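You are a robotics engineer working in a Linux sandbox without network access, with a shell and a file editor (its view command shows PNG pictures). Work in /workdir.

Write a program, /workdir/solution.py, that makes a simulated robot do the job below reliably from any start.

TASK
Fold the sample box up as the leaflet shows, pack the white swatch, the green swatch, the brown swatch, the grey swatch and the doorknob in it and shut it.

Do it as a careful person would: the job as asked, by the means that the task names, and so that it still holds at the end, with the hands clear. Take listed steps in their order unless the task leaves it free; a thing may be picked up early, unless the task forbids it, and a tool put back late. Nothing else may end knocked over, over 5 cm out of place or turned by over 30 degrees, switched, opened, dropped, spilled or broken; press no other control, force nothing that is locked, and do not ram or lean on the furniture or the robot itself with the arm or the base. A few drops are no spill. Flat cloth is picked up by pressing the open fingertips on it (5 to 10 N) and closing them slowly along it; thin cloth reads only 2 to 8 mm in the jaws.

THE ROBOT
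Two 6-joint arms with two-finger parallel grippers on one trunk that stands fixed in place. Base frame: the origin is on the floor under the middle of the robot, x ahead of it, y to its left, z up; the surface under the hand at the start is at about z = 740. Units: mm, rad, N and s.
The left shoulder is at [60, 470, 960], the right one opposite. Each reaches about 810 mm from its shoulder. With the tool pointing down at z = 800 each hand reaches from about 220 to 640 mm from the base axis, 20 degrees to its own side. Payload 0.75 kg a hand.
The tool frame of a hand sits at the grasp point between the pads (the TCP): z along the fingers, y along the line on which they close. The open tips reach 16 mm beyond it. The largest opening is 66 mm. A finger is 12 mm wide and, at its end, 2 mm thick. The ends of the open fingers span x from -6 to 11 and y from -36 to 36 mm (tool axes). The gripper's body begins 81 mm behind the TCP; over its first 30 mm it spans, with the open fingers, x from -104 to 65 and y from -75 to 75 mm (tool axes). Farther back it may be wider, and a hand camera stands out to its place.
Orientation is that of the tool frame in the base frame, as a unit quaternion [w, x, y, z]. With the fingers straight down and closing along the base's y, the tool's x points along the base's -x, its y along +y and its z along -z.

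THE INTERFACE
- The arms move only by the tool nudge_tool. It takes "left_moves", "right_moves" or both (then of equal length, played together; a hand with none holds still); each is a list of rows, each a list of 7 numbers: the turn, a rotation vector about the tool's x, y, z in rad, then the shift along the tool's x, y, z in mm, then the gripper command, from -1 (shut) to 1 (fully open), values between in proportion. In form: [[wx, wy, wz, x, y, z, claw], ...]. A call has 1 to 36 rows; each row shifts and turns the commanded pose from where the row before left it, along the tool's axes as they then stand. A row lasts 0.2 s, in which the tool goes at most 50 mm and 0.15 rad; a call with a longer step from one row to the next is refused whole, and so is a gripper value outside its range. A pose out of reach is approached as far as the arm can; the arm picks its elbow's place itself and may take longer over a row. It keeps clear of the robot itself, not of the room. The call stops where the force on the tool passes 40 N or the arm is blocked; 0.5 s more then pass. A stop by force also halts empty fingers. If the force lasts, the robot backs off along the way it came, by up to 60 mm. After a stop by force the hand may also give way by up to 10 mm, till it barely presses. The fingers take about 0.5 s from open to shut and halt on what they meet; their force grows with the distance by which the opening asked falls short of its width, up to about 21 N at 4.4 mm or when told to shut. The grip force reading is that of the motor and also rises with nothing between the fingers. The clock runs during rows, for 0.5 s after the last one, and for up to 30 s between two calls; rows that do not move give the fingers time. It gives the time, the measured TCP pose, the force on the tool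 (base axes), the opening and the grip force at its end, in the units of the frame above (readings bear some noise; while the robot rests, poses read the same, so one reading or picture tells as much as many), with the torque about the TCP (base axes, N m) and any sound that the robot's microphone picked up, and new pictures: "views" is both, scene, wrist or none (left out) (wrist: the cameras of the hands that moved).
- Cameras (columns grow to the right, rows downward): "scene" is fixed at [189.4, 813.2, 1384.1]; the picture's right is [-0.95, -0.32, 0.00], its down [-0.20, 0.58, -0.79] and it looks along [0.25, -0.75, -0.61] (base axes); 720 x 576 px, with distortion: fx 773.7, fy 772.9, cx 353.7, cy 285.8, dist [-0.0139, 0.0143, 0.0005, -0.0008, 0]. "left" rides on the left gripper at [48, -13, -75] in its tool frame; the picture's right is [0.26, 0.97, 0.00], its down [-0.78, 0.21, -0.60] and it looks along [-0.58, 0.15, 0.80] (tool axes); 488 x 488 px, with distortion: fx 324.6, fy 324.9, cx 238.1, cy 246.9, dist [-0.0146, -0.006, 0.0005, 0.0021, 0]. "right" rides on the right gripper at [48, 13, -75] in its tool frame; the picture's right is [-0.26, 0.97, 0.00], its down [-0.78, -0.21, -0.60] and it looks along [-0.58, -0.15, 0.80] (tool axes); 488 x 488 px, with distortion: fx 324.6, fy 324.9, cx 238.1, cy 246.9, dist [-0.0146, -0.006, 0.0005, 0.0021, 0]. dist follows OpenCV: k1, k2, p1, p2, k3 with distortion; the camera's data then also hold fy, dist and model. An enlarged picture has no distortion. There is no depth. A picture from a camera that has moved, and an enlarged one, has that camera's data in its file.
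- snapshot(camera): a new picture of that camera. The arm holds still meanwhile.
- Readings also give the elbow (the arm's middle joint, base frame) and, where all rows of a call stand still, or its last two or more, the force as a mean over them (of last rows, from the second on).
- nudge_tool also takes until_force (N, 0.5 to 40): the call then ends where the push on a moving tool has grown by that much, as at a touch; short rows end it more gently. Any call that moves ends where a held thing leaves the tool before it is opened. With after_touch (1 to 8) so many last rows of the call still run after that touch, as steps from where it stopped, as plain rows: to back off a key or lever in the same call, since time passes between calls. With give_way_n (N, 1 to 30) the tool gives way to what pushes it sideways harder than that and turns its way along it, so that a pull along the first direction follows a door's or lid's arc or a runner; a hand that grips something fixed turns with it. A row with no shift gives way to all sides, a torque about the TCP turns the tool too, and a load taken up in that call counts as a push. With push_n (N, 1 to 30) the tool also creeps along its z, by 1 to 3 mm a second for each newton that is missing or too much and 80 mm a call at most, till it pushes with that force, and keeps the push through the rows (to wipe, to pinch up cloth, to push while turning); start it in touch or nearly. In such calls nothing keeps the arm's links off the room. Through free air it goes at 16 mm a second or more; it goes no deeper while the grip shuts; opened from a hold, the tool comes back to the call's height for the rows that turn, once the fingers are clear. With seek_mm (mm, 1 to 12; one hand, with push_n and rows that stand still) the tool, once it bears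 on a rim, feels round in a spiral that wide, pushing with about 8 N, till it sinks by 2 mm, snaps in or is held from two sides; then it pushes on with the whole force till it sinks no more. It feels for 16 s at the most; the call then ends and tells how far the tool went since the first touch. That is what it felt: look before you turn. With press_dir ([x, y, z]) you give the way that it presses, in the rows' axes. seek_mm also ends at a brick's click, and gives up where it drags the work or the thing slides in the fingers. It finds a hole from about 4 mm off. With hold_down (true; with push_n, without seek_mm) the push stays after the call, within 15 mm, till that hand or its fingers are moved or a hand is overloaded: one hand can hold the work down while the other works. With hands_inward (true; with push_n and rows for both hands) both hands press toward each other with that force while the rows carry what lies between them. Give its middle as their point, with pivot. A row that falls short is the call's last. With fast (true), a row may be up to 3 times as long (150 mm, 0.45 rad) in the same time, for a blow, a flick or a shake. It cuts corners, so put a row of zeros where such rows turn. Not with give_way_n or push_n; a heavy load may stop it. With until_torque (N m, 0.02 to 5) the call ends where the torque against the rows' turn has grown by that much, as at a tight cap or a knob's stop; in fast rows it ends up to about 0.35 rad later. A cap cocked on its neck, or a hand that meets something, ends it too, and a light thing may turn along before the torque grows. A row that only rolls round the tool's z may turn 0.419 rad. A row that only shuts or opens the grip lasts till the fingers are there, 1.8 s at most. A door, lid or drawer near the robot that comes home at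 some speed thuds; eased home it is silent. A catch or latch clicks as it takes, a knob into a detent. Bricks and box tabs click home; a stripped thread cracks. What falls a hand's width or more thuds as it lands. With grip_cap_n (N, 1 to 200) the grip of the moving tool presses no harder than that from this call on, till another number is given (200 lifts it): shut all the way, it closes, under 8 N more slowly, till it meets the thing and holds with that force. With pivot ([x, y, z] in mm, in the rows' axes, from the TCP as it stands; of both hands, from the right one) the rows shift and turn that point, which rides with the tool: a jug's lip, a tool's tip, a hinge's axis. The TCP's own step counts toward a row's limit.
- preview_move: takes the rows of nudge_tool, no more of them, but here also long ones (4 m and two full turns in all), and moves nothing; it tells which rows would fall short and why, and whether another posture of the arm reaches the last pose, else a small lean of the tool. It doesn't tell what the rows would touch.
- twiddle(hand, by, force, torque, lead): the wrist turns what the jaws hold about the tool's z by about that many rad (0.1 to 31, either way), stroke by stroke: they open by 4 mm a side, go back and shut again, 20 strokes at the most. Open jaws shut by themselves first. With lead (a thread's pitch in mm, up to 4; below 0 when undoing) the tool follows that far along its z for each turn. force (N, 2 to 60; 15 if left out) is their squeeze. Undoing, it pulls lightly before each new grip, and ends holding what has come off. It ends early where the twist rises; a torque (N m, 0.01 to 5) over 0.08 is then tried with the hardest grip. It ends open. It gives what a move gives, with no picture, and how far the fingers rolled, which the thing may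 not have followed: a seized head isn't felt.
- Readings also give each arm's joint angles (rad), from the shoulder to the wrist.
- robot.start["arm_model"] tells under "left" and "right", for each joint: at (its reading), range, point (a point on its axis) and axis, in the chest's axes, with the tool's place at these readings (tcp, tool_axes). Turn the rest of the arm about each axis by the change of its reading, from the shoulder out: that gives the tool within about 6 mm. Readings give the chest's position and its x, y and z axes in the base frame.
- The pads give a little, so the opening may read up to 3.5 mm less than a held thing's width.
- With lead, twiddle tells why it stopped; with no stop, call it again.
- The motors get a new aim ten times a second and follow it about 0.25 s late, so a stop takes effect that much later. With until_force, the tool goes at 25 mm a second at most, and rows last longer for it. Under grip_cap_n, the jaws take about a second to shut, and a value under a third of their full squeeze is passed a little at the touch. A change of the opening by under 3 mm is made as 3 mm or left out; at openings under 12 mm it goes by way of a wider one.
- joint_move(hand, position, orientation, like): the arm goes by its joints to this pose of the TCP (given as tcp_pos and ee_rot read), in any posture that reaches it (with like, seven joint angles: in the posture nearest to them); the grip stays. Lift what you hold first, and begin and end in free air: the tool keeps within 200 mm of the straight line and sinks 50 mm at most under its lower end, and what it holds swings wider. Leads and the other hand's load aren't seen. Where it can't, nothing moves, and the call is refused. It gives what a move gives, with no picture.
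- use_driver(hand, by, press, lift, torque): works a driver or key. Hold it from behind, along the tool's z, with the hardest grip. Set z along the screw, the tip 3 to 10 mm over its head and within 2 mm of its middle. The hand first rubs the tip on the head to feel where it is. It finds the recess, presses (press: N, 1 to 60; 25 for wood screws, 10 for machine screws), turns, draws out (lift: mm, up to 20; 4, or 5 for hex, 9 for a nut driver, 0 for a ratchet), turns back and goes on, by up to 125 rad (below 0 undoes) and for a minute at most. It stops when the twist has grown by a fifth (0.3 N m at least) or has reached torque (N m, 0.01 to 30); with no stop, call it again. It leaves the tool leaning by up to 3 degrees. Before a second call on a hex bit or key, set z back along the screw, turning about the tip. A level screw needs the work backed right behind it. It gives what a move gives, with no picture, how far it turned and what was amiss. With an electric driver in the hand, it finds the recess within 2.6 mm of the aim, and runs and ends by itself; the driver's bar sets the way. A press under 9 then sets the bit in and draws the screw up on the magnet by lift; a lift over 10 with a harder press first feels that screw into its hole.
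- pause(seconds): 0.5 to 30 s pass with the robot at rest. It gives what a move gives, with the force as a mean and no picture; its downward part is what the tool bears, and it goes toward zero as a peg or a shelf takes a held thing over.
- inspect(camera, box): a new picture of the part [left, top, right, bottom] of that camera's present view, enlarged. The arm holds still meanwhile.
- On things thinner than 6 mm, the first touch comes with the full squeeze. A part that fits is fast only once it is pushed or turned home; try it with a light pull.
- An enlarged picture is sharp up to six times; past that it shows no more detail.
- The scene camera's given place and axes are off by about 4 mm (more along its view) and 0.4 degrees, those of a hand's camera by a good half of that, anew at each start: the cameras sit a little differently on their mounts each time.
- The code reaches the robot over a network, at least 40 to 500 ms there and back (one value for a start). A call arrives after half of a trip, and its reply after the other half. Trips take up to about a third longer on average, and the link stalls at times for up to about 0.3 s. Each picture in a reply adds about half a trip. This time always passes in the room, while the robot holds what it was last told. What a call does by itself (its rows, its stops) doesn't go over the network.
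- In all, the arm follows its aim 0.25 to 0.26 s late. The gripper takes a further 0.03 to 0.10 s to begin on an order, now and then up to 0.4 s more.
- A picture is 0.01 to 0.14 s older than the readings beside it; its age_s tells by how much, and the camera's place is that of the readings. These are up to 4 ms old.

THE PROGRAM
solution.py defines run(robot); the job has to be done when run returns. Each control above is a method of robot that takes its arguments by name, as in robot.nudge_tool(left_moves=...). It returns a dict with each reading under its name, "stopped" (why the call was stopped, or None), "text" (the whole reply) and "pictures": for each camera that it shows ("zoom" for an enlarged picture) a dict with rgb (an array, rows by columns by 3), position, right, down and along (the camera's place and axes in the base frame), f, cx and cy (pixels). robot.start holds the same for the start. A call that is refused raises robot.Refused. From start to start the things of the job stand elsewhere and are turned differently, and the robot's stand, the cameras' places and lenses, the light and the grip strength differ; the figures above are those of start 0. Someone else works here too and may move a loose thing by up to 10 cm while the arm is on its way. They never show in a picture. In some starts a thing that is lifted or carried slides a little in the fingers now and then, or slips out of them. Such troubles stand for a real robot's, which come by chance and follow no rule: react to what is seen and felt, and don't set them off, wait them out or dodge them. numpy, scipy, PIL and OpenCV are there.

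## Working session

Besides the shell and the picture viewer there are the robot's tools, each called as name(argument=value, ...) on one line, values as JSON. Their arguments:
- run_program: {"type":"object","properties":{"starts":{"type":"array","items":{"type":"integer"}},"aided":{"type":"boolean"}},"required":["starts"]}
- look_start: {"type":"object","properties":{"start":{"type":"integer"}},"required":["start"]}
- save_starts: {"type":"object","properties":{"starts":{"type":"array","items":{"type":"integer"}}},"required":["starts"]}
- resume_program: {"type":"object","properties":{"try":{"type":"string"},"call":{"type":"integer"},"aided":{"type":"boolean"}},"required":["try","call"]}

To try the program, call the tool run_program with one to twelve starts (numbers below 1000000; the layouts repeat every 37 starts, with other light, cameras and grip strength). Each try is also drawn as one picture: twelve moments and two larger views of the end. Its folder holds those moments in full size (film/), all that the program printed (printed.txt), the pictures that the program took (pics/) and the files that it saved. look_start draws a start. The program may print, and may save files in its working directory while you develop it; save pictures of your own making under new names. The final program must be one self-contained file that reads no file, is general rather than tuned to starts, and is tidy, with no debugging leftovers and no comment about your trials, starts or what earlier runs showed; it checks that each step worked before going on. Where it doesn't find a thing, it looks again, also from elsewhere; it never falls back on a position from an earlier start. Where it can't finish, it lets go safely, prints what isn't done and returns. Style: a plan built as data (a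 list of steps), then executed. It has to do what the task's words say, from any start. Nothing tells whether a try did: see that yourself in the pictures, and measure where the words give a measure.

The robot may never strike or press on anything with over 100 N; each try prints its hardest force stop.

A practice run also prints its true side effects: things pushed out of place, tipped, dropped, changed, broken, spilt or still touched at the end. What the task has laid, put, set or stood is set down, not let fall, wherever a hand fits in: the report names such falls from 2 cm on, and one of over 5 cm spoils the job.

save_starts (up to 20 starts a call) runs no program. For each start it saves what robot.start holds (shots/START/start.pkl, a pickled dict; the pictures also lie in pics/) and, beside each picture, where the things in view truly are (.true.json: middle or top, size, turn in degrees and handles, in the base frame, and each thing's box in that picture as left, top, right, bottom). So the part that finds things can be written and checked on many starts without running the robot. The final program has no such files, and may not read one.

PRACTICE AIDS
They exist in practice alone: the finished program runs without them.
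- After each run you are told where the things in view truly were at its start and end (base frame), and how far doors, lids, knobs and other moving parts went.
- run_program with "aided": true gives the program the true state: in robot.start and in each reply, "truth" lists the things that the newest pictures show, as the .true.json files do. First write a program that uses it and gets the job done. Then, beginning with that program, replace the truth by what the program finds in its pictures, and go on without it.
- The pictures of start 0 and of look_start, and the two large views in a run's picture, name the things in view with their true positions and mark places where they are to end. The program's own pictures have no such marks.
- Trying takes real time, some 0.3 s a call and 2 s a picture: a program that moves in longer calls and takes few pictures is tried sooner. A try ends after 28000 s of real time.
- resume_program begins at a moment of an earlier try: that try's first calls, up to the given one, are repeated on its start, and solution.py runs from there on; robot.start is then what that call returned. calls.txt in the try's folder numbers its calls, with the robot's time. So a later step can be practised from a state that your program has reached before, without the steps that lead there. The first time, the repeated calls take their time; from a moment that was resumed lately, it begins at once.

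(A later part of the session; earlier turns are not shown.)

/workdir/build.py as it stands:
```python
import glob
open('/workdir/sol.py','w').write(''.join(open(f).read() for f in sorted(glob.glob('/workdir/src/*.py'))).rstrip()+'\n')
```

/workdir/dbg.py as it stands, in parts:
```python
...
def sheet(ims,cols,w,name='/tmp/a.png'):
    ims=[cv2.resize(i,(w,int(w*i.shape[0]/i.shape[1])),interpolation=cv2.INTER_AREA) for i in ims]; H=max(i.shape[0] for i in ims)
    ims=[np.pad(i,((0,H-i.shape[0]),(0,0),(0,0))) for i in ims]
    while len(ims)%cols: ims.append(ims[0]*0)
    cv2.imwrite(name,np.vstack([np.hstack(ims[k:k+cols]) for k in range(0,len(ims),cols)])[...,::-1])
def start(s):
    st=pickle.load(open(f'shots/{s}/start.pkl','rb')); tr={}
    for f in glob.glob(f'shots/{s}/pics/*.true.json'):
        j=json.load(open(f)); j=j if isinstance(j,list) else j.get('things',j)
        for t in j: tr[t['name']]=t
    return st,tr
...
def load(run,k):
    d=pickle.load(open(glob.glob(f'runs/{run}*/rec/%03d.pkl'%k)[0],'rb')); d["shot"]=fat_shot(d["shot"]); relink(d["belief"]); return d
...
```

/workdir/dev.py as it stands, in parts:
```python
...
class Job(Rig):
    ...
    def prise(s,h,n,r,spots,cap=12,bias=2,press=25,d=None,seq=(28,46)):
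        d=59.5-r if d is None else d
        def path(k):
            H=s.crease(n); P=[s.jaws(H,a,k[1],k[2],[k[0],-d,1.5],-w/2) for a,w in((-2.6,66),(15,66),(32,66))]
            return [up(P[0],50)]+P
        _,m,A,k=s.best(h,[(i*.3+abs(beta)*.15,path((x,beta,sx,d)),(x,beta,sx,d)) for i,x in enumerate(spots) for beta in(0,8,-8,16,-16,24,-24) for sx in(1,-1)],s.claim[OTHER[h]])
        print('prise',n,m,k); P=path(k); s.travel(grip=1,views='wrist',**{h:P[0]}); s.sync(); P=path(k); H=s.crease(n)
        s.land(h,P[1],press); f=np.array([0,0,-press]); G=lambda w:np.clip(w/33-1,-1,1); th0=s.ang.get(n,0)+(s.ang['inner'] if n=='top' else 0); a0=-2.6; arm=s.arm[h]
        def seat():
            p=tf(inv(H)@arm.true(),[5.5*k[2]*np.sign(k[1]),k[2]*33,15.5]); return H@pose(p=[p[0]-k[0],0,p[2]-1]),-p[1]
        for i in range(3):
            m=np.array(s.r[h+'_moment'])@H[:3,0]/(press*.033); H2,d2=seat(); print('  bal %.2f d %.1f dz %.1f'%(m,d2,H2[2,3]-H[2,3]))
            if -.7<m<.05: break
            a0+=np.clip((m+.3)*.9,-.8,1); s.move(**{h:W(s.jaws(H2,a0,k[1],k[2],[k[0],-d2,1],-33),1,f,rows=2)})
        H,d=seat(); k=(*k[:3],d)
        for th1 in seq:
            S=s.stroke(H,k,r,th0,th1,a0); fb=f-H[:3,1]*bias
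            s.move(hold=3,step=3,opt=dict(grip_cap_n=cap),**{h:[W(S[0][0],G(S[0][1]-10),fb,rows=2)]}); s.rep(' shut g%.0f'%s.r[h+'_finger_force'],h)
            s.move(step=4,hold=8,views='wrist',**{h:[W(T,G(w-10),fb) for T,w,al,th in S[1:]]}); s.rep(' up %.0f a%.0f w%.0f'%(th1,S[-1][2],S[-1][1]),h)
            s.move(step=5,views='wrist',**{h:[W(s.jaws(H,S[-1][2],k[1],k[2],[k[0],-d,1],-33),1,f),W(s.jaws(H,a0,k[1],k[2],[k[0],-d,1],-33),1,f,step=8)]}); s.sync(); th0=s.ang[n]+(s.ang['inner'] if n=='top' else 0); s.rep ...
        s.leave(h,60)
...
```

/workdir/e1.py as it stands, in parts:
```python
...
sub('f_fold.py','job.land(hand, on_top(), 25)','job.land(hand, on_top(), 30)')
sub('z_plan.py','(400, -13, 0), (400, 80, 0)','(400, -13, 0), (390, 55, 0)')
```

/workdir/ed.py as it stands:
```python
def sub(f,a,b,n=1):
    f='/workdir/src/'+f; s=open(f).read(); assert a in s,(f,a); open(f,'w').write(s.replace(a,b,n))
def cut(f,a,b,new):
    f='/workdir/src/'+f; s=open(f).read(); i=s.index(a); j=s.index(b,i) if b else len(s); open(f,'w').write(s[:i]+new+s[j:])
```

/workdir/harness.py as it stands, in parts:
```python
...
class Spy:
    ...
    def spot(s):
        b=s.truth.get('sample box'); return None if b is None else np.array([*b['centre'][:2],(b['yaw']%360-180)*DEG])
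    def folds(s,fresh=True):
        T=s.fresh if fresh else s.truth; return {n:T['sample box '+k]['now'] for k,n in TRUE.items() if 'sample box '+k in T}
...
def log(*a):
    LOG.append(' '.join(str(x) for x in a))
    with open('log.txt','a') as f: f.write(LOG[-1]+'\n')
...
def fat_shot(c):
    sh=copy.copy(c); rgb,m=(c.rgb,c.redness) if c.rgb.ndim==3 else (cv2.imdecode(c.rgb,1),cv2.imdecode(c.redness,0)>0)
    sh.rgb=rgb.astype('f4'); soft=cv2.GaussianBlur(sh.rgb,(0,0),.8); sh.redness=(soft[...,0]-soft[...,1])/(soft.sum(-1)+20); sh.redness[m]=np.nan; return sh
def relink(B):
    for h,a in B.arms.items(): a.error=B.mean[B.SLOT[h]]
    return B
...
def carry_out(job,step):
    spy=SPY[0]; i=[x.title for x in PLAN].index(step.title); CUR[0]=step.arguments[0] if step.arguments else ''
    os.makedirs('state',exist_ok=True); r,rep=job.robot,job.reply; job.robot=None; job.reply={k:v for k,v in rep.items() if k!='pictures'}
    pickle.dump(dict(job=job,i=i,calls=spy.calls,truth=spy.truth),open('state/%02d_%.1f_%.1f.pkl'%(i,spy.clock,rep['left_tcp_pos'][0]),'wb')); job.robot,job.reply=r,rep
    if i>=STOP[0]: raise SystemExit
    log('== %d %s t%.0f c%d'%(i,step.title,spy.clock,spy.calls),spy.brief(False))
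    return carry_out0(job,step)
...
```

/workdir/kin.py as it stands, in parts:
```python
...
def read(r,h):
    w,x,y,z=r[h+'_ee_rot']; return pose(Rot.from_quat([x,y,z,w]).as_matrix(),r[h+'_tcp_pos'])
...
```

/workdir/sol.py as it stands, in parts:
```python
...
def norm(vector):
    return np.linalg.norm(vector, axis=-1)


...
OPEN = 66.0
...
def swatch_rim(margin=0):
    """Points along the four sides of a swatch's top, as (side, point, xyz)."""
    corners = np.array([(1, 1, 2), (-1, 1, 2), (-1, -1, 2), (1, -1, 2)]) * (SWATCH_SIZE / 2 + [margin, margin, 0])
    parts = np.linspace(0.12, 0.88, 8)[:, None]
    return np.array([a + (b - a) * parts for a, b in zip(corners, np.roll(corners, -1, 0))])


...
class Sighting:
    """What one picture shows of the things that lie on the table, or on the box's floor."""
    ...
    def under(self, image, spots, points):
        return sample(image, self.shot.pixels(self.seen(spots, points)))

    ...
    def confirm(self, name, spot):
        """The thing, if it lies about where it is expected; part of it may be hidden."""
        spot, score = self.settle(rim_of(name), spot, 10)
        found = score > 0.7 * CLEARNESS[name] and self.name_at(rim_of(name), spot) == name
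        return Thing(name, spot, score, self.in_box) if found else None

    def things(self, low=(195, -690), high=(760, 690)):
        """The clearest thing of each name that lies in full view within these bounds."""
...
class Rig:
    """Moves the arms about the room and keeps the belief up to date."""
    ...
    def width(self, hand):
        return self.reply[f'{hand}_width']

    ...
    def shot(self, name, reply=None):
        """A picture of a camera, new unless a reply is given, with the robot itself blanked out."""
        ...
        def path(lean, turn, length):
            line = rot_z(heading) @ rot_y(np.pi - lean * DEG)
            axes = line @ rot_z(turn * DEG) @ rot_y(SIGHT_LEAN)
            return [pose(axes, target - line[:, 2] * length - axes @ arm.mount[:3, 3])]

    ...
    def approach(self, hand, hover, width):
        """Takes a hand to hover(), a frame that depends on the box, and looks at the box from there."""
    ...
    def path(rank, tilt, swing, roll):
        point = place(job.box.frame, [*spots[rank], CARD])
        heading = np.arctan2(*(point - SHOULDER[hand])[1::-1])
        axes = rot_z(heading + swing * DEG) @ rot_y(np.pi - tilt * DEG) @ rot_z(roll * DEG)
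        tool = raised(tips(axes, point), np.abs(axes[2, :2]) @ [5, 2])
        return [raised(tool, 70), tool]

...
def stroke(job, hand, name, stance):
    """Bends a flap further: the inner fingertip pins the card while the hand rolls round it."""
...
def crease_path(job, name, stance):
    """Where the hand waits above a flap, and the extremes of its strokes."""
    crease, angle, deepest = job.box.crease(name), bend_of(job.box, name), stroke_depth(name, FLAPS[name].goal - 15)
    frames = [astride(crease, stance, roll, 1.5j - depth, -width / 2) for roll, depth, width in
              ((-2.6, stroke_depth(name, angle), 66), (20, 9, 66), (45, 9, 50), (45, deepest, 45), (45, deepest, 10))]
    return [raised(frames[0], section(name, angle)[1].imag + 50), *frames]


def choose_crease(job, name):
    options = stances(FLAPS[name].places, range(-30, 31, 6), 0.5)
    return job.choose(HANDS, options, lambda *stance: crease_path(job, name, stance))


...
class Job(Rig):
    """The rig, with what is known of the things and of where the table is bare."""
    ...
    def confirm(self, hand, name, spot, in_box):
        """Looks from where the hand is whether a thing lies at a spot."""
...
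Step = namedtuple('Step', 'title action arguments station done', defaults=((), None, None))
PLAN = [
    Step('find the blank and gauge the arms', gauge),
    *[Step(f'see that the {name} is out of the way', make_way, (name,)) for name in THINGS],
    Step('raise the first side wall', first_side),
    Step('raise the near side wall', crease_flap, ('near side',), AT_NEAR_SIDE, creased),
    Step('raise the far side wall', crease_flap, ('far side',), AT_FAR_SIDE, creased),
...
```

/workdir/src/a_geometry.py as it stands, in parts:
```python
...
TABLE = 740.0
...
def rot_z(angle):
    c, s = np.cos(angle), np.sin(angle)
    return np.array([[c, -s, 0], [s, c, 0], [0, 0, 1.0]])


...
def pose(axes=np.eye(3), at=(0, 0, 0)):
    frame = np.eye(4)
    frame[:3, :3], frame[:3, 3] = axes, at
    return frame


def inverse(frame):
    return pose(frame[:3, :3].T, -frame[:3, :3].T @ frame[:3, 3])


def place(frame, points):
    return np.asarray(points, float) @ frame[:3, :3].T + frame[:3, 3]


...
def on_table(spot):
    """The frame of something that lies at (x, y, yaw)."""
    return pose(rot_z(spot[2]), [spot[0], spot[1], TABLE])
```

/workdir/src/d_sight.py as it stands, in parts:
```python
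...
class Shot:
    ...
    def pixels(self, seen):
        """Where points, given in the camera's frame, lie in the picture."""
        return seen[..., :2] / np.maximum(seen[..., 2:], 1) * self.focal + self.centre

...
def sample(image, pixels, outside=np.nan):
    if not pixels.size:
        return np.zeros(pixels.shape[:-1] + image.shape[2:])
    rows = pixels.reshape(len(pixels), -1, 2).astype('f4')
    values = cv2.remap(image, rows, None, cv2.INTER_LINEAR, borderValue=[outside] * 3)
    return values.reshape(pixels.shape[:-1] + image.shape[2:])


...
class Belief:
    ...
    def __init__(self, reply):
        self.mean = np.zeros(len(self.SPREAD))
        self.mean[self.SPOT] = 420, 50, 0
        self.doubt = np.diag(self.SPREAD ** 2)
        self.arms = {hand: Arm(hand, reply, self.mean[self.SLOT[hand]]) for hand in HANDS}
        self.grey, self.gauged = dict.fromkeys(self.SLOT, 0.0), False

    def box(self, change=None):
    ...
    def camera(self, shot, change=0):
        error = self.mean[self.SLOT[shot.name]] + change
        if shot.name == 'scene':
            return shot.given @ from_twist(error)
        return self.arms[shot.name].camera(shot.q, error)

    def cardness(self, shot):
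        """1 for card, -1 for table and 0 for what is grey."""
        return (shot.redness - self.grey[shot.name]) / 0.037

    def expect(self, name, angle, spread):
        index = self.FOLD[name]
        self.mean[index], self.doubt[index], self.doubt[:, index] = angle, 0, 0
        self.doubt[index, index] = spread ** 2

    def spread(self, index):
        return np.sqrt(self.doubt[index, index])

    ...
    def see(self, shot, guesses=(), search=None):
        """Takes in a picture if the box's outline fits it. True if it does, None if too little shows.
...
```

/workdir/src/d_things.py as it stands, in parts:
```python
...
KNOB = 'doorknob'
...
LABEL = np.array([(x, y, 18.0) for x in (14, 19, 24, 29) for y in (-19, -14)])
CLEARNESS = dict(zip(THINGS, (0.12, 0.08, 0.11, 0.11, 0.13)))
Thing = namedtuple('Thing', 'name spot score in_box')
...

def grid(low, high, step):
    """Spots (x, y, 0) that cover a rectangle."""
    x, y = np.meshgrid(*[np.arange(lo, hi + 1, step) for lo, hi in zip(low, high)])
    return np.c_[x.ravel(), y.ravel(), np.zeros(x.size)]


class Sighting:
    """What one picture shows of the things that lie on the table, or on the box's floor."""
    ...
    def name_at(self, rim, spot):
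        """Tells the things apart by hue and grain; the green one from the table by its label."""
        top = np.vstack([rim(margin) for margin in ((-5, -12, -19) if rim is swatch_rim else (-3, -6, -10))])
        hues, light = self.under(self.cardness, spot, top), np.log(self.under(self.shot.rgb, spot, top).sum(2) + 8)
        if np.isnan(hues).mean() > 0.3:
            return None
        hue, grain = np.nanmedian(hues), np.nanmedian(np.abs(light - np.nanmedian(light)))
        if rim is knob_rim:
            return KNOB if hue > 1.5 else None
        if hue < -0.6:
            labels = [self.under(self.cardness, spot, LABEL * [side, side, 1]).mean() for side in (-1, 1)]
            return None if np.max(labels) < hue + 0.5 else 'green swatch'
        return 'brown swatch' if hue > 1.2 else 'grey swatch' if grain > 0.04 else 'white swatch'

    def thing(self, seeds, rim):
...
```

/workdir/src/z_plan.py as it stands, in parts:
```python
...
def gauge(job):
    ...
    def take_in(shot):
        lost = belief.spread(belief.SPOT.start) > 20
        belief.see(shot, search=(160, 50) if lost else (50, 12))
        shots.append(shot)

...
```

```bash
cd /workdir && python3 - <<'EOF'
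from ed import *
sub('d_sight.py',"""        self.grey, self.gauged = dict.fromkeys(self.SLOT, 0.0), False
""","""        self.grey, self.gauged = {}, False
""")
sub('d_sight.py',"""    def cardness(self, shot):
        \"\"\"1 for card, -1 for table and 0 for what is grey.\"\"\"
        return (shot.redness - self.grey[shot.name]) / 0.037
""","""    def cardness(self, shot):
        \"\"\"1 for card, -1 for table and 0 for what is grey.\"\"\"
        return (shot.redness - self.grey[shot.name]) / 0.037

    def balance(self, shot):
        \"\"\"Finds a camera's colour cast from a picture that shows both the card and the table.\"\"\"
        seen = place(inverse(self.camera(shot)), grid((260, -450), (600, 450), 8) + [0, 0, TABLE])
        hues, greys = sample(shot.redness, shot.pixels(seen[seen[:, 2] > 30])), np.arange(-0.15, 0.15, 0.001)
        table, card = (np.nansum(np.exp(-((hues - greys[:, None] - side) / 0.012) ** 2), 1) for side in (-0.04, 0.04))
        self.grey[shot.name] = greys[np.argmax(table * card)]
""")
sub('d_things.py','''def grid(low, high, step):
    """Spots (x, y, 0) that cover a rectangle."""
    x, y = np.meshgrid(*[np.arange(lo, hi + 1, step) for lo, hi in zip(low, high)])
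    return np.c_[x.ravel(), y.ravel(), np.zeros(x.size)]


''','')
sub('a_geometry.py','''    return pose(rot_z(spot[2]), [spot[0], spot[1], TABLE])
''','''    return pose(rot_z(spot[2]), [spot[0], spot[1], TABLE])


def grid(low, high, step):
    """Spots (x, y, 0) that cover a rectangle."""
    x, y = np.meshgrid(*[np.arange(lo, hi + 1, step) for lo, hi in zip(low, high)])
    return np.c_[x.ravel(), y.ravel(), np.zeros(x.size)]
''')
sub('z_plan.py',"""        lost = belief.spread(belief.SPOT.start) > 20
        belief.see(shot, search""","""        if all(shot.name != earlier.name for earlier in shots):
            belief.balance(shot)
        lost = belief.spread(belief.SPOT.start) > 20
        belief.see(shot, search""")
EOF
python3 build.py; cat > c2.py <<'EOF'
from dbg import *
for s in range(100,112):
    run=f'068_start{s}'; seen=set(); o=[]
    g=pickle.load(open(sorted(glob.glob(f'runs/{run}*/rec/*.pkl'))[-1],'rb'))['belief'].grey
    for k in range(9):
        d=load(run,k); sh=d['shot']
        if sh.name in seen: continue
        seen.add(sh.name); B=d['belief']; B.balance(sh); o.append('%s %.0f/%.0f'%(sh.name[0],B.grey[sh.name]*1000,g[sh.name]*1000))
    print(s,*o)
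class R: pass
G=[]
for s in range(40):
    st,tr=start(s); r=R(); r.start=st; J=Job(r); g=[]
    for n in ('scene','left','right'):
        sh=J.shot(n,st); J.belief.balance(sh); g.append(J.belief.grey[n]*1000)
    G.append(g)
print(np.array(G).round().astype(int).T)
EOF
python3 c2.py
```

```text
100 s 5/4 l -13/-12 r 6/2
101 s 7/10 l 8/11 r 0/-1
102 s 4/4 l 7/8 r -4/2
103 s 6/13 l -11/-12 r 9/11
104 s -2/1 l -1/-1 r 6/-4
105 s 1/3 l 2/5 r 6/9
106 s -1/2 l -10/-6 r -11/-11
107 s -4/-5 l -11/-10 r -16/-16
108 s -9/-4 l 50/0 r -18/-16
109 s 1/2 l 4/9 r 6/6
110 s 10/12 l 17/14 r 13/16
111 s 7/5 l -6/-5 r 1/-6
[[  -3   -1   -9    1   -3    4   -3   29   -3    9   -4   -6   11    8    9   -5    4    8   -4    3   -2   23    2    6   25   -7   19   -5  -10  -16  -12    3  -11   11  -22   -7  -13   12    4
     0]
 [  -2   44    5    6    8   15   -1    4   26   10  -10   -7    1   18    0   -1    7   -4    0  -13    5    5   -7   -7   17    0    4    5    3   -1 -150   -9  -11   23  -33  -17   -1    8   14
   -13]
 [  12    8  -10  -18    2    0   -4   -3    5   13    1   -8    4    2   39   -9   19  -18   11    2    5   16  -23  -15   -5   -3   25  -14   -4   -8    5    5  -26   49  -15   -8   12    4   18
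    -6]]
```

```bash
cd /workdir && grep -n "things#\|confirm#\|!!!" runs/068_start107/log.txt | head -30 | cut -c1-220
```

```text
39:    things#18 s grey  s0.19 d[-2.4  4.9] y-0; brown s0.21 d[-6.3  1. ] y2; doork s0.25 d[-3.1  2.6]; green s0.16 d[-16.3 -16.6] y-2
42:    things#19 r grey  s0.18 d[-3.   0.1] y0; doork s0.25 d[-3.1  0.3]
45:    things#20 l brown s0.21 d[-7.7  3. ] y0; grey  s0.25 d[343.  792.7] y-86; green s0.15 d[-11.3  -0.3] y-1
48:    things#21 l grey  s0.25 d[344. 794.] y-85; green s0.20 d[-8.8  5.2] y1
51:    things#22 r grey  s0.18 d[-2.9 -0.1] y-0
54:    things#23 l grey  s0.25 d[342.7 793.4] y-86; green s0.20 d[-8.7  5.1] y1
57:    things#24 r grey  s0.18 d[-2.7  1. ] y0
60:    things#25 l grey  s0.25 d[344.  794.4] y-86; green s0.19 d[-8.9  4.1] y-1
63:    things#26 r 
66:    things#27 l grey  s0.25 d[344.  793.4] y-86; green s0.20 d[-7.7  5.2] y0
69:    things#28 r 
72:    things#29 l brown s0.22 d[-7.4  3.3] y0
75:    things#30 r grey  s0.17 d[-3.4  1.7] y-0; doork s0.25 d[-3.9  1.3]
78:    things#31 l brown s0.23 d[-6.4  3.7] y0
81:    things#32 r 
84:    things#33 l 
87:    things#34 r grey  s0.20 d[-3.4  0.1] y-1
90:    things#35 l 
93:    things#36 r 
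96:    things#37 l grey  s0.25 d[345.  794.7] y-85
99:    things#38 r 
102:    things#39 l brown s0.24 d[-7.3  2. ] y0
105:    things#40 r grey  s0.12 d[333.1 784.5] y-0
108:    things#41 l grey  s0.23 d[347.5 793.9] y-82; green s0.21 d[-6.7  4.6] y0
111:    things#42 r 
112:!!! Trying to see that the white swatch is out of the way: the white swatch is nowhere to be seen. locate:1887<make_way:2010<carry_out:2115 c70
124:    things#46 s grey  s0.19 d[-1.7  4.9] y0; brown s0.21 d[-6.   0.7] y2; doork s0.25 d[-2.4  2.3]; green s0.19 d[-5.7  2.4] y0
127:    things#47 l grey  s0.25 d[342.3 794. ] y-83; green s0.20 d[-8.9  5.3] y1
130:    things#48 r grey  s0.19 d[-2.7 -0.1] y-0; doork s0.25 d[-3.4  0.6]
133:    things#49 l grey  s0.25 d[343.7 793. ] y-86; green s0.20 d[-8.1  5. ] y1
```

```bash
cd /workdir && cat > c3.py <<'EOF'
from dbg import *
ims=[]
for k in (20,21,37,40,41,19):
    d=load('068_start107',k); sh=d['shot']; B=d['belief']; S=Sighting(B,sh)
    for n,t in S.things().items():
        if 'grey' in n or 'white' in n:
            rim=swatch_rim; top=np.vstack([rim(m) for m in (-5,-12,-19)])
            light=np.log(S.under(sh.rgb,t.spot,top).sum(2)+8); print(k,n,t.spot.round(),np.round(np.nanmedian(light),2),np.nanmedian(np.abs(light-np.nanmedian(light))))
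            c=sh.pixels(S.seen(t.spot,np.array([[0,0,18.]])))[0,0].astype(int); im=np.pad(sh.rgb,((70,70),(70,70),(0,0)))[c[1]:c[1]+140,c[0]:c[0]+140]; ims.append(cv2.resize(im.astype('u1'),(280,280)))
sheet(ims,6,280)
EOF
python3 c3.py
```

```text
20 grey swatch [660. 371.  -0.] 6.18 0.10378957
21 grey swatch [661. 372.   0.] 6.16 0.10080099
37 grey swatch [662. 372.   0.] 6.04 0.119426966
40 grey swatch [650. 363.   1.] 6.18 0.057249784
41 grey swatch [665. 372.   0.] 6.09 0.115027905
19 grey swatch [ 314. -422.    1.] 5.91 0.18203259
```

View /tmp/a.png

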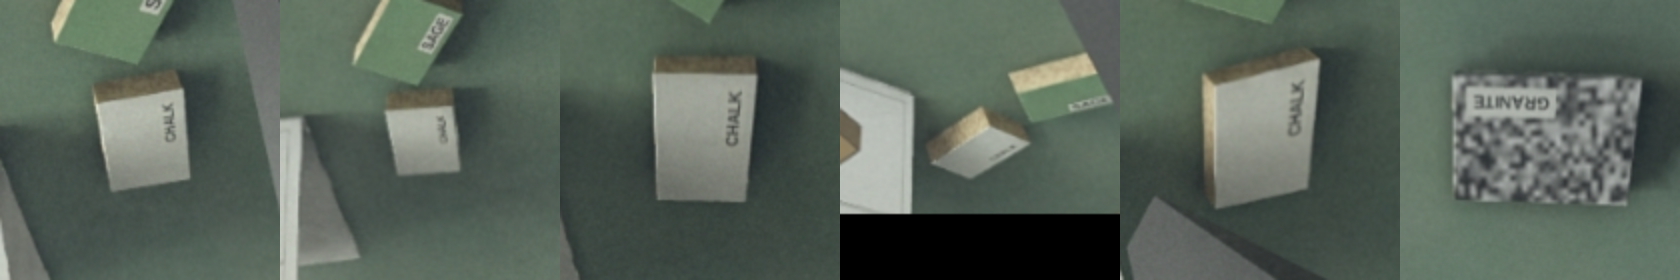

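```bash
cd /workdir && cat > c4.py <<'EOF'
from dbg import *
from multiprocessing import Pool
def feat(S,t):
    top=np.vstack([swatch_rim(m) for m in (-5,-12,-19)])
    light=np.log(S.under(S.shot.rgb,t.spot,top).sum(2)+8).reshape(top.shape[:2])
    top2=grid((-28,-16),(28,16),4).reshape(9,15,3)+[0,0,18]
    l2=np.log(S.under(S.shot.rgb,t.spot,top2).sum(2)+8).reshape(top2.shape[:2])
    return np.nanmedian(np.abs(light-np.nanmedian(light))),np.nanmedian(np.abs(np.diff(light[:8],2,axis=1))),np.nanmedian(np.abs(np.diff(l2,2,axis=1)))
def one(f):
    d=pickle.load(open(f,'rb'))
    if d['kind'] not in('things','confirm'): return []
    d['shot']=fat_shot(d['shot']); relink(d['belief']); S=Sighting(d['belief'],d['shot'],d['extra'][0]); out=[]
    if d['kind']=='things': ts=list(S.things(*d['extra'][1]).values())
    else: ts=[S.confirm(*d['extra'][1:])]
    for t in ts:
        if t and t.name[:4] in('grey','whit'):
            for n in('grey swatch','white swatch'):
                tr=d['truth'].get(n)
                if tr and norm(t.spot[:2]-tr['centre'][:2])<30: out.append((n[0],d['shot'].name[0]=='s',*feat(S,t)))
    return out
if __name__=='__main__':
    R=sum(Pool(6).map(one,glob.glob('runs/068_*/rec/*.pkl')),[])
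    np.set_printoptions(precision=3)
    for n in 'wg':
        for sc in (True,False):
            A=np.array([r[2:] for r in R if r[0]==n and r[1]==sc]); print(n,sc,len(A)); print(np.percentile(A,[0,10,50,90,100],axis=0).T)
EOF
nproc; time python3 c4.py
```

```text
2
w True 6
[[0.005 0.006 0.009 0.013 0.013]
 [0.009 0.01  0.013 0.022 0.023]
 [0.006 0.006 0.012 0.016 0.019]]
w False 88
[[0.004 0.006 0.015 0.117 0.128]
 [0.007 0.008 0.016 0.025 0.035]
 [0.006 0.009 0.015 0.022 0.024]]
g True 10
[[0.075 0.098 0.104 0.143 0.153]
 [0.092 0.188 0.236 0.247 0.249]
 [0.09  0.167 0.247 0.256 0.26 ]]
g False 70
[[0.088 0.118 0.16  0.194 0.22 ]
 [0.16  0.249 0.325 0.402 0.47 ]
 [0.136 0.261 0.331 0.392 0.447]]
real	1m35.743s
user	3m0.545s
sys	0m2.201s
```

```bash
cd /workdir && python3 - <<'EOF'
from ed import *
sub('d_things.py',"""        top = np.vstack([rim(margin) for margin in ((-5, -12, -19) if rim is swatch_rim else (-3, -6, -10))])
        hues, light = self.under(self.cardness, spot, top), np.log(self.under(self.shot.rgb, spot, top).sum(2) + 8)
        if np.isnan(hues).mean() > 0.3:
            return None
        hue, grain = np.nanmedian(hues), np.nanmedian(np.abs(light - np.nanmedian(light)))
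        if rim is knob_rim:
            return KNOB if hue > 1.5 else None
""","""        top = np.vstack([rim(margin) for margin in ((-5, -12, -19) if rim is swatch_rim else (-3, -6, -10))])
        hues = self.under(self.cardness, spot, top)
        if np.isnan(hues).mean() > 0.3:
            return None
        hue = np.nanmedian(hues)
        if rim is knob_rim:
            return KNOB if hue > 1.5 else None
""")
sub('d_things.py',"""        return 'brown swatch' if hue > 1.2 else 'grey swatch' if grain > 0.04 else 'white swatch'
""","""        light = np.log(self.under(self.shot.rgb, spot, GRAIN_SAMPLES).sum(2) + 8)
        grain = np.nanmedian(np.abs(np.diff(light, 2)))
        return 'brown swatch' if hue > 1.2 else 'grey swatch' if grain > 0.055 else 'white swatch'
""")
sub('d_things.py',"""CLEARNESS =""","""GRAIN_SAMPLES = grid((-28, -16), (28, 16), 4) + [0, 0, 18]
CLEARNESS =""")
EOF
python3 build.py && python3 c3.py; python3 strokes.py 068_start100 068_start101 068_start102 068_start103 | head -80; cat strokes.py
```

```text
20 white swatch [660. 371.  -0.] 6.18 0.10378957
21 white swatch [661. 372.   0.] 6.16 0.10080099
37 white swatch [662. 372.   0.] 6.04 0.119426966
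40 white swatch [650. 363.   1.] 6.18 0.057249784
41 white swatch [665. 372.   0.] 6.09 0.115027905
19 grey swatch [ 314. -422.    1.] 5.91 0.18203259
068_start100 
   nS/fS r(-72,-18,1): [w58>57 e-0,-0 24>8] [w58>53 e1,-0 59>31] [w61>18 e2,1 125>68] !!the right arm cannot f
   nS/fS r(-72,-24,1): [w59>28 e-1,-1 137>80]
   fS l(-60,0,-1): [w58>56 e-0,0 25>9] [w60>54 e-3,1 59>31] [w59>42 e12,-0 84>47] [w57>26 e-1,-1 122>65] [w61>28 e4,1 127>74]
   T/I l(-15,0,1): [w61>57 e1,1 33+16>14+2] [w58>53 e1,-1 47+18>23+5] [w58>50 e1,-1 59+18>31+7] [w56>20 e2,-3 106+16>58+8]
   fW r(250,0,1): [w50>49 e0,-1 22>7] [w57>51 e-3,-1 57>29] [w59>20 e-3,0 124>68] [w55>12 e7,0 158>92] [w40>11 e2,-1 162>96]
   nW r(-250,0,1): [w51>50 e-1,-0 24>8] [w61>54 e0,1 58>30] [w60>21 e2,2 125>60] [w59>10 e-4,1 163>96]
   LF r(15,0,-1): [w53>51 e0,-1 24>8] [w58>52 e1,-0 57>30] [w58>20 e1,2 127>68]
068_start101 
   nS/fS r(60,0,1): [w60>50 e-4,0 0>0] [w60>51 e-3,0 0>0] [w58>58 e0,-0 24>8] [w61>55 e0,0 57>29] [w17>17 e4,1 119>67] [w60>26 e2,2 134>79]
   nS l(72,0,-1): [w57>56 e-0,0 24>8] [w58>53 e1,0 57>29] [w15>15 e-3,-0 118>65] [w60>24 e-4,-1 132>76]
   T/I l(-15,0,1): [w58>55 e-0,1 33+15>14] [w59>55 e-1,-0 48+14>23] [w57>51 e-0,-1 59+12>31] [w58>18 e0,1 109+10>60]
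   fW r(250,0,1): [w53>44 e-4,0 0>0] [w52>51 e-2,-1 25>9] [w59>51 e-1,-0 58>30] [w60>20 e1,2 124>68] [w55>10 e4,0 162>95]
   nW r(-250,0,1): [w53>46 e3,-0 0>0] [w51>50 e1,-0 23>8] [w58>52 e1,1 57>29] [w59>20 e2,1 126>69] [w51>9 e-2,1 165>97]
   LF r(15,0,-1): [w53>51 e0,-2 23>8] [w58>51 e1,0 58>30] [w60>20 e2,2 127>69]
068_start102 
   nS/fS l(72,0,-1): [w59>57 e1,-1 24>8] [w57>53 e2,-1 57>30] [w59>16 e1,-2 121>67] [w58>26 e-5,-1 128>75]
   fS l(-60,0,-1): [w55>46 e-7,3 0>0] [w63>52 e-7,4 0>0] [w57>16 e-3,0 0>0] [w62>25 e3,0 0>0] [w61>27 e4,-1 0>0] [w57>28 e1,1 0>0] !!the far side does not 
   fS l(-40,0,-1): !!the far side does not 
   fS l(-60,0,-1):
068_start103 
   nS/fS l(-60,0,-1): [w57>56 e-1,1 24>8] [w59>53 e-3,1 58>30] [w59>42 e13,-0 83>49] [w61>22 e8,4 122>70] [w57>26 e3,0 132>77]
   nS l(72,0,-1): [w55>54 e-2,-0 24>8] [w57>53 e1,-1 57>29] [w17>17 e1,-2 123>68] [w58>26 e-1,-1 133>78]
   T/I l(-15,0,1): [w59>55 e1,1 17+34>5+14] [w57>50 e1,-2 13+58 !!the left hand met some
   T/I l(-15,0,1): [w57>18 e1,-2 14+111>6+60]
import re,sys,glob
KEY={'first side':('nS','fS'),'near side':('nS',),'far side':('fS',),'top':('T','I'),'far wing':('fW',),'near wing':('nW',),'tuck':('LF',)}
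for d in sorted(sum([glob.glob('runs/'+a+'*') for a in sys.argv[1:]],[])):
    st={}; keys=None; out=[]; L=open(d+'/log.txt').read().split('\n'); box=None; n=0
    def val(): return '+'.join('%d'%st.get(k,0) for k in keys if st.get(k,0) or len(keys)==1) or '0'
    for i,l in enumerate(L):
        m=re.search(r'box\(([^)]*)\)(.*)',l)
        if m:
            new={k:int(v) for k,v in re.findall(r'(\w+)=(-?\d+)',m.group(2))}; st=new if l.startswith('==') else {**{k:v for k,v in st.items() if not keys or k not in keys},**new}
        if l.startswith('== '):
            keys=next((v for k,v in KEY.items() if k in l and 'lock' not in l),None); n=0
        if not keys: continue
        if 'choice choose_crease' in l and 'crease_flap' in l: out.append('\n   %s %s:'%(keys[0] if len(keys)==1 else '/'.join(keys),re.search(r'crease_flap:\d+ (.*) c',l).group(1).replace(' ','')))
        if re.match(r'\s+wait',l) and 'stroke' in L[i-1]:
            w1=re.search(r' w([\d.]+)',L[i-2] if 'stroke' in L[i-2] else L[i-1]).group(1); w2=re.search(r' w([\d.]+)',L[i-1]).group(1); e=re.search(r'e\[\s*(-?\d+)\.\s*(-?\d+)',L[i-1]); n+=1
            if n<7: out.append(' [w%.0f>%.0f e%s,%s %s'%(float(w1),float(w2),e.group(1),e.group(2),val()))
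        if re.match(r'\s+leave:\d+<stroke',l) and n<7: out.append('>%s]'%val())
        if l.startswith('!!!'): out.append(' !!'+l.split(': ')[1][:22])
    print(d[5:],''.join(out))
```

```bash
cd /workdir; python3 strokes.py 068_start104 068_start105 068_start106 068_start109 068_start11 070 | cut -c1-200; for r in 070_start103 070_start105; do sed -n '/crease the top/,$p' runs/$r/log.txt | cut -c1-170 | head -24; done
```

```text
068_start104 
   nS/fS l(72,12,1): [w59>57 e0,0 24>8] [w59>53 e-0,0 57>29] [w59>17 e0,-1 123>66] [w61>27 e-4,1 133>78]
   fS l(-60,0,-1): [w59>52 e-4,1 3>3] [w62>56 e-1,1 53>26] [w59>42 e16,-0 78>35] !!the left hand did not 
   fS l(-60,0,-1): [w57>22 e-1,0 123>67] [w57>26 e5,1 128>74]
   T/I l(-15,0,1): [w62>58 e0,-0 34+15>14] [w60>56 e0,0 49+14>24] !!the left hand met some
   T/I l(-15,0,1): [w59>20 e-0,-1 110+10>60]
   fW r(250,0,1): [w54>53 e-3,-0 24>8] [w61>52 e-1,-0 59>31] [w60>42 e-4,0 88>48] [w57>23 e0,1 129>70] [w54>11 e5,1 161>94]
   nW r(-250,0,1): [w52>50 e-0,-0 24>8] [w58>52 e-0,-1 56>29] [w59>21 e2,-1 126>70] [w51>9 e-3,-1 164>96]
   LF r(15,0,-1): [w51>50 e0,-2 23>8] [w58>51 e0,0 57>29] [w59>20 e-0,2 127>69]
068_start105 
   nS/fS l(-60,0,-1): [w53>52 e-1,2 21>6] [w61>53 e-0,1 54>28] [w60>19 e2,-1 119>65] [w61>27 e6,3 127>73]
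   nS l(72,0,-1): [w60>52 e3,-0 0>0] [w58>50 e3,-0 4>4] [w57>56 e1,-1 24>8] [w57>52 e-0,-1 56>29] [w59>16 e-0,-2 123>68] [w58>26 e-1,-2 135>79]
   T/I l(-15,0,1): [w61>57 e-0,-0 24+26>8+10] [w60>52 e-0,-1 19+52>10+26] [w56>18 e0,0 23+104>11+56]
068_start106 
   nS/fS r(60,12,1): [w58>48 e-3,-1 0>0] [w58>57 e0,-1 23>8] [w58>51 e-0,-1 57>30] [w16>16 e3,1 120>66] [w62>28 e1,-0 133>77]
   nS l(72,0,-1): [w59>58 e1,0 25>9] [w58>53 e1,-0 58>30] [w60>16 e-1,-1 123>68] [w58>25 e-1,-0 135>79]
   T/I l(-15,0,1): [w60>57 e0,-1 34+15>14] [w60>56 e-1,-1 50+13>24] [w57>51 e-0,-1 61+12>32] [w58>17 e0,-0 105+10>57]
   fW r(250,0,1): [w52>43 e-6,-1 4>4] [w61>54 e-3,-1 54>27] [w60>43 e-3,0 86>47] [w60>24 e-2,-0 129>71] [w53>11 e5,-0 159>93]
   nW r(-250,0,1): [w46>44 e-5,0 0>0] [w46>43 e-2,1 0>0] [w49>48 e-1,1 22>7] [w58>52 e-0,0 55>28] [w58>20 e1,1 124>68] [w52>10 e-2,0 164>97]
   LF r(15,0,-1): [w51>50 e0,-1 23>8] [w59>52 e1,1 58>30] [w59>20 e1,0 124>69]
068_start109 
   nS/fS l(-40,0,-1): [w58>57 e-0,0 24>8] [w58>52 e-1,0 57>29] [w17>17 e6,0 113>63] [w60>26 e5,-0 128>74]
   nS l(72,0,-1): [w54>50 e-3,0 0>0] [w60>49 e0,0 0>0] [w54>54 e-2,-0 22>7] [w56>52 e1,-0 56>28] [w60>16 e1,-1 123>68] [w58>26 e-3,-1 132>76]
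   T/I l(-15,0,1): [w61>56 e1,0 34+15>14] [w60>56 e1,-1 48+14>24] [w58>51 e1,-0 59+12>31] [w60>18 e0,-2 116+6>63]
   fW r(250,0,1): [w53>51 e-2,-1 23>8] [w58>50 e-3,-2 56>29] [w21>21 e-0,0 106>60] [w57>10 e9,-3 149>87] [w40>10 e4,-1 161>95]
   nW r(-250,0,1): [w50>45 e0,0 3>3] [w53>51 e-1,0 25>9] [w58>51 e1,1 58>31] [w60>22 e2,1 125>69] [w51>9 e-2,1 164>97]
   LF r(15,0,-1): [w53>51 e-0,0 24>8] [w57>51 e-0,0 57>30] [w60>20 e1,0 124>68]
068_start110 
   nS/fS r(-72,-6,1): [w61>56 e-1,0 24>8] [w57>52 e1,1 56>29] [w59>16 e1,2 124>68] !!the right arm cannot f
   nS/fS l(72,12,-1): [w60>27 e-2,-1 134>79]
   fS l(-60,0,-1): [w58>56 e-0,2 23>8] [w60>52 e-0,1 56>29] [w18>18 e4,1 114>64] [w56>27 e5,2 125>73]
   T/I l(-15,0,1): [w60>56 e0,1 23+27>8+10] [w59>52 e1,-1 18+52>9+25] [w57>17 e1,-1 22+105>10+57]
068_start111 
   nS/fS l(72,0,-1): [w58>56 e0,-0 24>8] [w58>53 e1,0 58>30] [w59>17 e1,-0 123>67] !!the left arm cannot fo
   nS/fS r(-72,-6,-1): [w60>26 e-3,-0 134>78]
   fS l(-60,0,-1): [w60>58 e-1,0 24>8] [w59>53 e-1,-0 58>30] [w16>16 e-1,-1 124>69] [w59>28 e4,-0 131>75]
   T/I l(-15,0,1): [w60>57 e0,-1 34+15>14] [w59>55 e0,-1 49+14>24] [w59>52 e0,-1 61+12>32] [w57>20 e0,-1 109+10>58]
   fW r(250,0,1): [w52>51 e-2,-0 24>9] [w62>54 e-3,-1 59>31] [w61>22 e-1,1 125>68] [w54>11 e5,0 161>95]
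   nW r(-250,0,1): [w50>49 e-2,0 22>7] [w58>51 e1,0 56>29] [w59>20 e1,1 124>66] [w51>9 e-0,1 165>97]
   LF r(15,0,-1): [w52>51 e0,0 24>8] [w58>52 e0,1 58>30] [w60>21 e1,3 128>70]
== 1 crease the top t47 c21 box(411,111,14,t0) 
   choice choose_crease:1407<carry_out:2115 l (-15, 0, 1) c0
   travel:1067<approach:1160 l c22 tip[-16. 170.  51.] e[-1. -1.  1.] w65.9 f[-6.  4.  2.]  
    see#18 l ok n41 w0 [-1.1 -1.1  0.1] 
   stroke:1368<carry_out:2115 l c24 tip[-15. 171.  13.] e[-0. -1. -0.] w65.9 f[ 2. -2.  4.]  
   land:981<stroke:1369 l c25 tip[-15. 171.  15.] e[ 0.  0. -0.] w65.9 f[ 5. -3. -6.]  
   land:982<stroke:1369 l c26 tip[-16. 172.   2.] e[-1.  1.  2.] w65.9 f[ 0. -1. 11.]  
   press:978<land:983 l c27 tip[-16. 172.   3.] e[0. 0. 0.] w65.5 f[ 4. -2. 11.]  
   press:978<land:985 l c28 tip[-15. 172.   3.] e[0. 0. 0.] w65.5 f[ 0. -0. 19.]  
   stroke:1382<carry_out:2115 l c29 tip[-15. 172.   3.] e[-0.  2. -0.] w56.2 f[-4.  4. 16.] box(411,112,14,t0)  
     . l c30 tip[-15. 172.   5.] e[ 0.  2. -0.] w55.8 f[-5.  6. 18.] box(411,112,14,t0) T=3 I=2  r c30 tip[-242. -440.  219.] e[-3.  1. -5.] w65.9
     . l c31 tip[-15. 171.   8.] e[-0.  2. -1.] w55.8 f[-6.  6. 20.] box(411,112,14,t0) T=6 I=5  r c31 tip[-242. -440.  219.] e[-3.  1. -5.] w65.9
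     . l c32 tip[-15. 171.  10.] e[ 0.  2. -1.] w55.4 f[-4.  9. 19.] box(411,112,14,t0) T=9 I=8  r c32 tip[-242. -440.  219.] e[-3.  1. -5.] w65.9
     . l c33 tip[-15. 170.  13.] e[ 0.  2. -1.] w55.4 f[-6.  9. 20.] box(411,112,14,t0) T=12 I=11  r c33 tip[-242. -440.  219.] e[-3.  1. -5.] w65.9
     . l c34 tip[-15. 169.  16.] e[ 0.  2. -1.] w55.0 f[-8. 10. 21.] box(411,112,14,t0) T=15 I=14  r c34 tip[-242. -440.  219.] e[-3.  1. -5.] w65.9
     . l c35 tip[-15. 167.  18.] e[ 0.  2. -1.] w54.2 f[-9. 11. 23.] box(411,112,14,t0) T=19 I=16  r c35 tip[-242. -440.  219.] e[-3.  1. -5.] w65.9
     . l c36 tip[-14. 165.  20.] e[ 1.  2. -1.] w53.8 f[-9. 12. 26.] box(411,112,14,t0) T=21 I=19  r c36 tip[-242. -440.  219.] e[-3.  1. -5.] w65.9
     . l c37 tip[-15. 164.  23.] e[ 1.  2. -1.] w53.4 f[-8. 11. 25.] box(411,112,14,t0) T=22 I=25  r c37 tip[-242. -440.  219.] e[-3.  1. -5.] w65.9
   wait 3 c38 w53.4 65.9 
     . l c39 tip[-14. 167.  27.] e[1. 0. 1.] w65.1 f[ 4. -6.  5.] box(412,111,14,t0) T=7 I=9  r c39 tip[-242. -440.  219.] e[-3.  1. -5.] w65.9
     . l c40 tip[-14. 176.   6.] e[ 1.  1. -0.] w65.9 f[ 4. -4.  1.]   r c40 tip[-243. -440.  219.] e[-3.  1. -5.] w65.9
   leave:992<stroke:1389 l c41 tip[-14. 176.  36.] e[0. 1. 3.] w65.9 f[-1. -0. -5.]  
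    see#19 l ok n40 w0 [-1.4 -1.8  0. ] T 14/7~1 I -0/9~0
   stroke:1368<carry_out:2115 l c43 tip[-14. 170.  30.] e[ 1. -0.  2.] w65.9 f[ 1. -2.  2.]  
== 1 crease the top t52 c21 box(395,64,3,t0) 
   choice choose_crease:1407<carry_out:2115 l (-15, 0, 1) c2
   travel:1067<approach:1160 l c23 tip[-16. 171.  52.] e[-1.  0.  1.] w65.9 f[-5.  5.  2.]  
    see#18 l ok n33 w0 [-2.2 -0.3  1. ] 
   stroke:1368<carry_out:2115 l c25 tip[-17. 172.  10.] e[-2.  1. -3.] w65.9 f[-0.  0.  3.]  
   land:981<stroke:1369 l c26 tip[-15. 171.  14.] e[-0.  0. -1.] w65.9 f[-2.  0. -6.]  
   land:982<stroke:1369 l c27 tip[-14. 170.   3.] e[ 1. -1.  3.] w65.9 f[-5.  2. 12.]  
   press:978<land:983 l c28 tip[-15. 170.   3.] e[-0.  0. -0.] w65.5 f[ 2. -1. 10.]  
   press:978<land:985 l c29 tip[-15. 170.   3.] e[ 0.  0. -0.] w65.5 f[ 0.  0. 18.]  
   stroke:1382<carry_out:2115 l c30 tip[-15. 169.   3.] e[ 0.  0. -0.] w61.4 f[-3.  4. 18.] box(395,65,3,t0)  
     . l c31 tip[-15. 169.   6.] e[-0.  0. -0.] w61.2 f[-5.  6. 19.] box(395,65,3,t0) T=3 I=3  r c31 tip[-138. -432.  223.] e[-1. -1. -1.] w65.9
     . l c32 tip[-15. 168.   8.] e[ 0.  0. -0.] w61.0 f[-8. 10. 23.] box(395,65,3,t0) T=6 I=6  r c32 tip[-138. -432.  223.] e[-1. -1. -1.] w65.9
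     . l c33 tip[-15. 168.  11.] e[-0.  0. -0.] w60.6 f[-5.  9. 22.] box(395,65,3,t0) T=9 I=9  r c33 tip[-138. -432.  223.] e[-1. -1. -1.] w65.9
     . l c34 tip[-15. 167.  14.] e[-0.  0. -1.] w60.0 f[-7. 11. 23.] box(395,65,3,t0) T=12 I=12  r c34 tip[-138. -432.  223.] e[-1. -1. -1.] w65.9
     . l c35 tip[-15. 165.  16.] e[ 0.  0. -0.] w59.7 f[-7. 11. 23.] box(395,65,3,t0) T=16 I=15  r c35 tip[-138. -432.  223.] e[-1. -1. -1.] w65.9
     . l c36 tip[-15. 164.  19.] e[-0.  0. -1.] w59.1 f[-7. 12. 24.] box(395,65,3,t0) T=21 I=15  r c36 tip[-138. -432.  223.] e[-1. -1. -1.] w65.9
     . l c37 tip[-15. 162.  21.] e[ 0.  0. -1.] w58.1 f[-6. 11. 24.] box(395,65,3,t0) T=27 I=15  r c37 tip[-138. -432.  223.] e[-1. -1. -1.] w65.9
     . l c38 tip[-14. 161.  23.] e[ 0.  0. -0.] w57.6 f[-8. 12. 25.] box(395,65,3,t0) T=32 I=15  r c38 tip[-138. -432.  223.] e[-1. -1. -1.] w65.9
   wait 3 c39 w57.6 65.9 
     . l c40 tip[-14. 163.  26.] e[ 1. -0.  0.] w64.8 f[ 3. -8.  4.] box(395,65,3,t0) T=13  r c40 tip[-138. -432.  224.] e[-1. -1. -1.] w65.9
     . l c41 tip[-15. 171.   6.] e[0. 1. 0.] w65.4 f[ 5. -4.  3.]   r c41 tip[-138. -432.  224.] e[-1. -1. -1.] w65.9
   leave:992<stroke:1389 l c42 tip[-13. 171.  36.] e[1. 0. 3.] w65.5 f[-1. -0. -6.]  
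    see#19 l ok n31 w1 [-2.4 -0.8  0.9] 
   stroke:1368<carry_out:2115 l c44 tip[-13. 171.  29.] e[2. 1. 2.] w65.5 f[ 6. -5. -5.]  Traceback (most recent call last):
  File "/workdir/strokes.py", line 18, in <module>
    if l.startswith('!!!'): out.append(' !!'+l.split(': ')[1][:22])
                                             ~~~~~~~~~~~~~^^^
IndexError: list index out of range
```

```bash
cd /workdir; cat > t22.py <<'EOF'
import harness,sol
from sol import *
SLOW=open('/workdir/variant.txt').read().strip()
def top(job):
    _, hand, stance, balls = choose_crease(job, 'top')
    job.approach(hand, lambda: crease_path(job, 'top', stance)[0], OPEN)
    w0=Rig.wait
    def wait(s,t):
        f=harness.SPY[0].folds(); a='%.1f+%.1f'%(f['top'],f['inner']); w0(s,t); f=harness.SPY[0].folds(); print('RES',a,'%.1f+%.1f'%(f['top'],f['inner']),'w%.1f'%s.width(hand),'grip',s.reply[hand+'_finger_force'])
    Rig.wait=wait
    m0=Rig.move
    def move(s,hand,*ways,**k):
        if k.get('step')==7 and SLOW=='slow': ways=[replace(w,rows=20) if i>=3 else w for i,w in enumerate(ways)]
        m0(s,hand,*ways,**k)
    Rig.move=move
    stroke(job,hand,'top',stance)
def go(robot):
    sol.PLAN[1:]=[Step('crease the top',top)]
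    harness.go(robot,2,0)
    raise SystemExit
EOF
sed -i 's/^    raise SystemExit$//; s/    stroke(job,hand,.top.,stance)/    stroke(job,hand,"top",stance); raise SystemExit/' t22.py; echo fast > variant.txt; python3 build.py; cat > solution.py <<'EOF'
import sys; sys.path.insert(0,'/workdir')
from t22 import go
def run(robot): go(robot)
EOF
```

```text
(no output)
```

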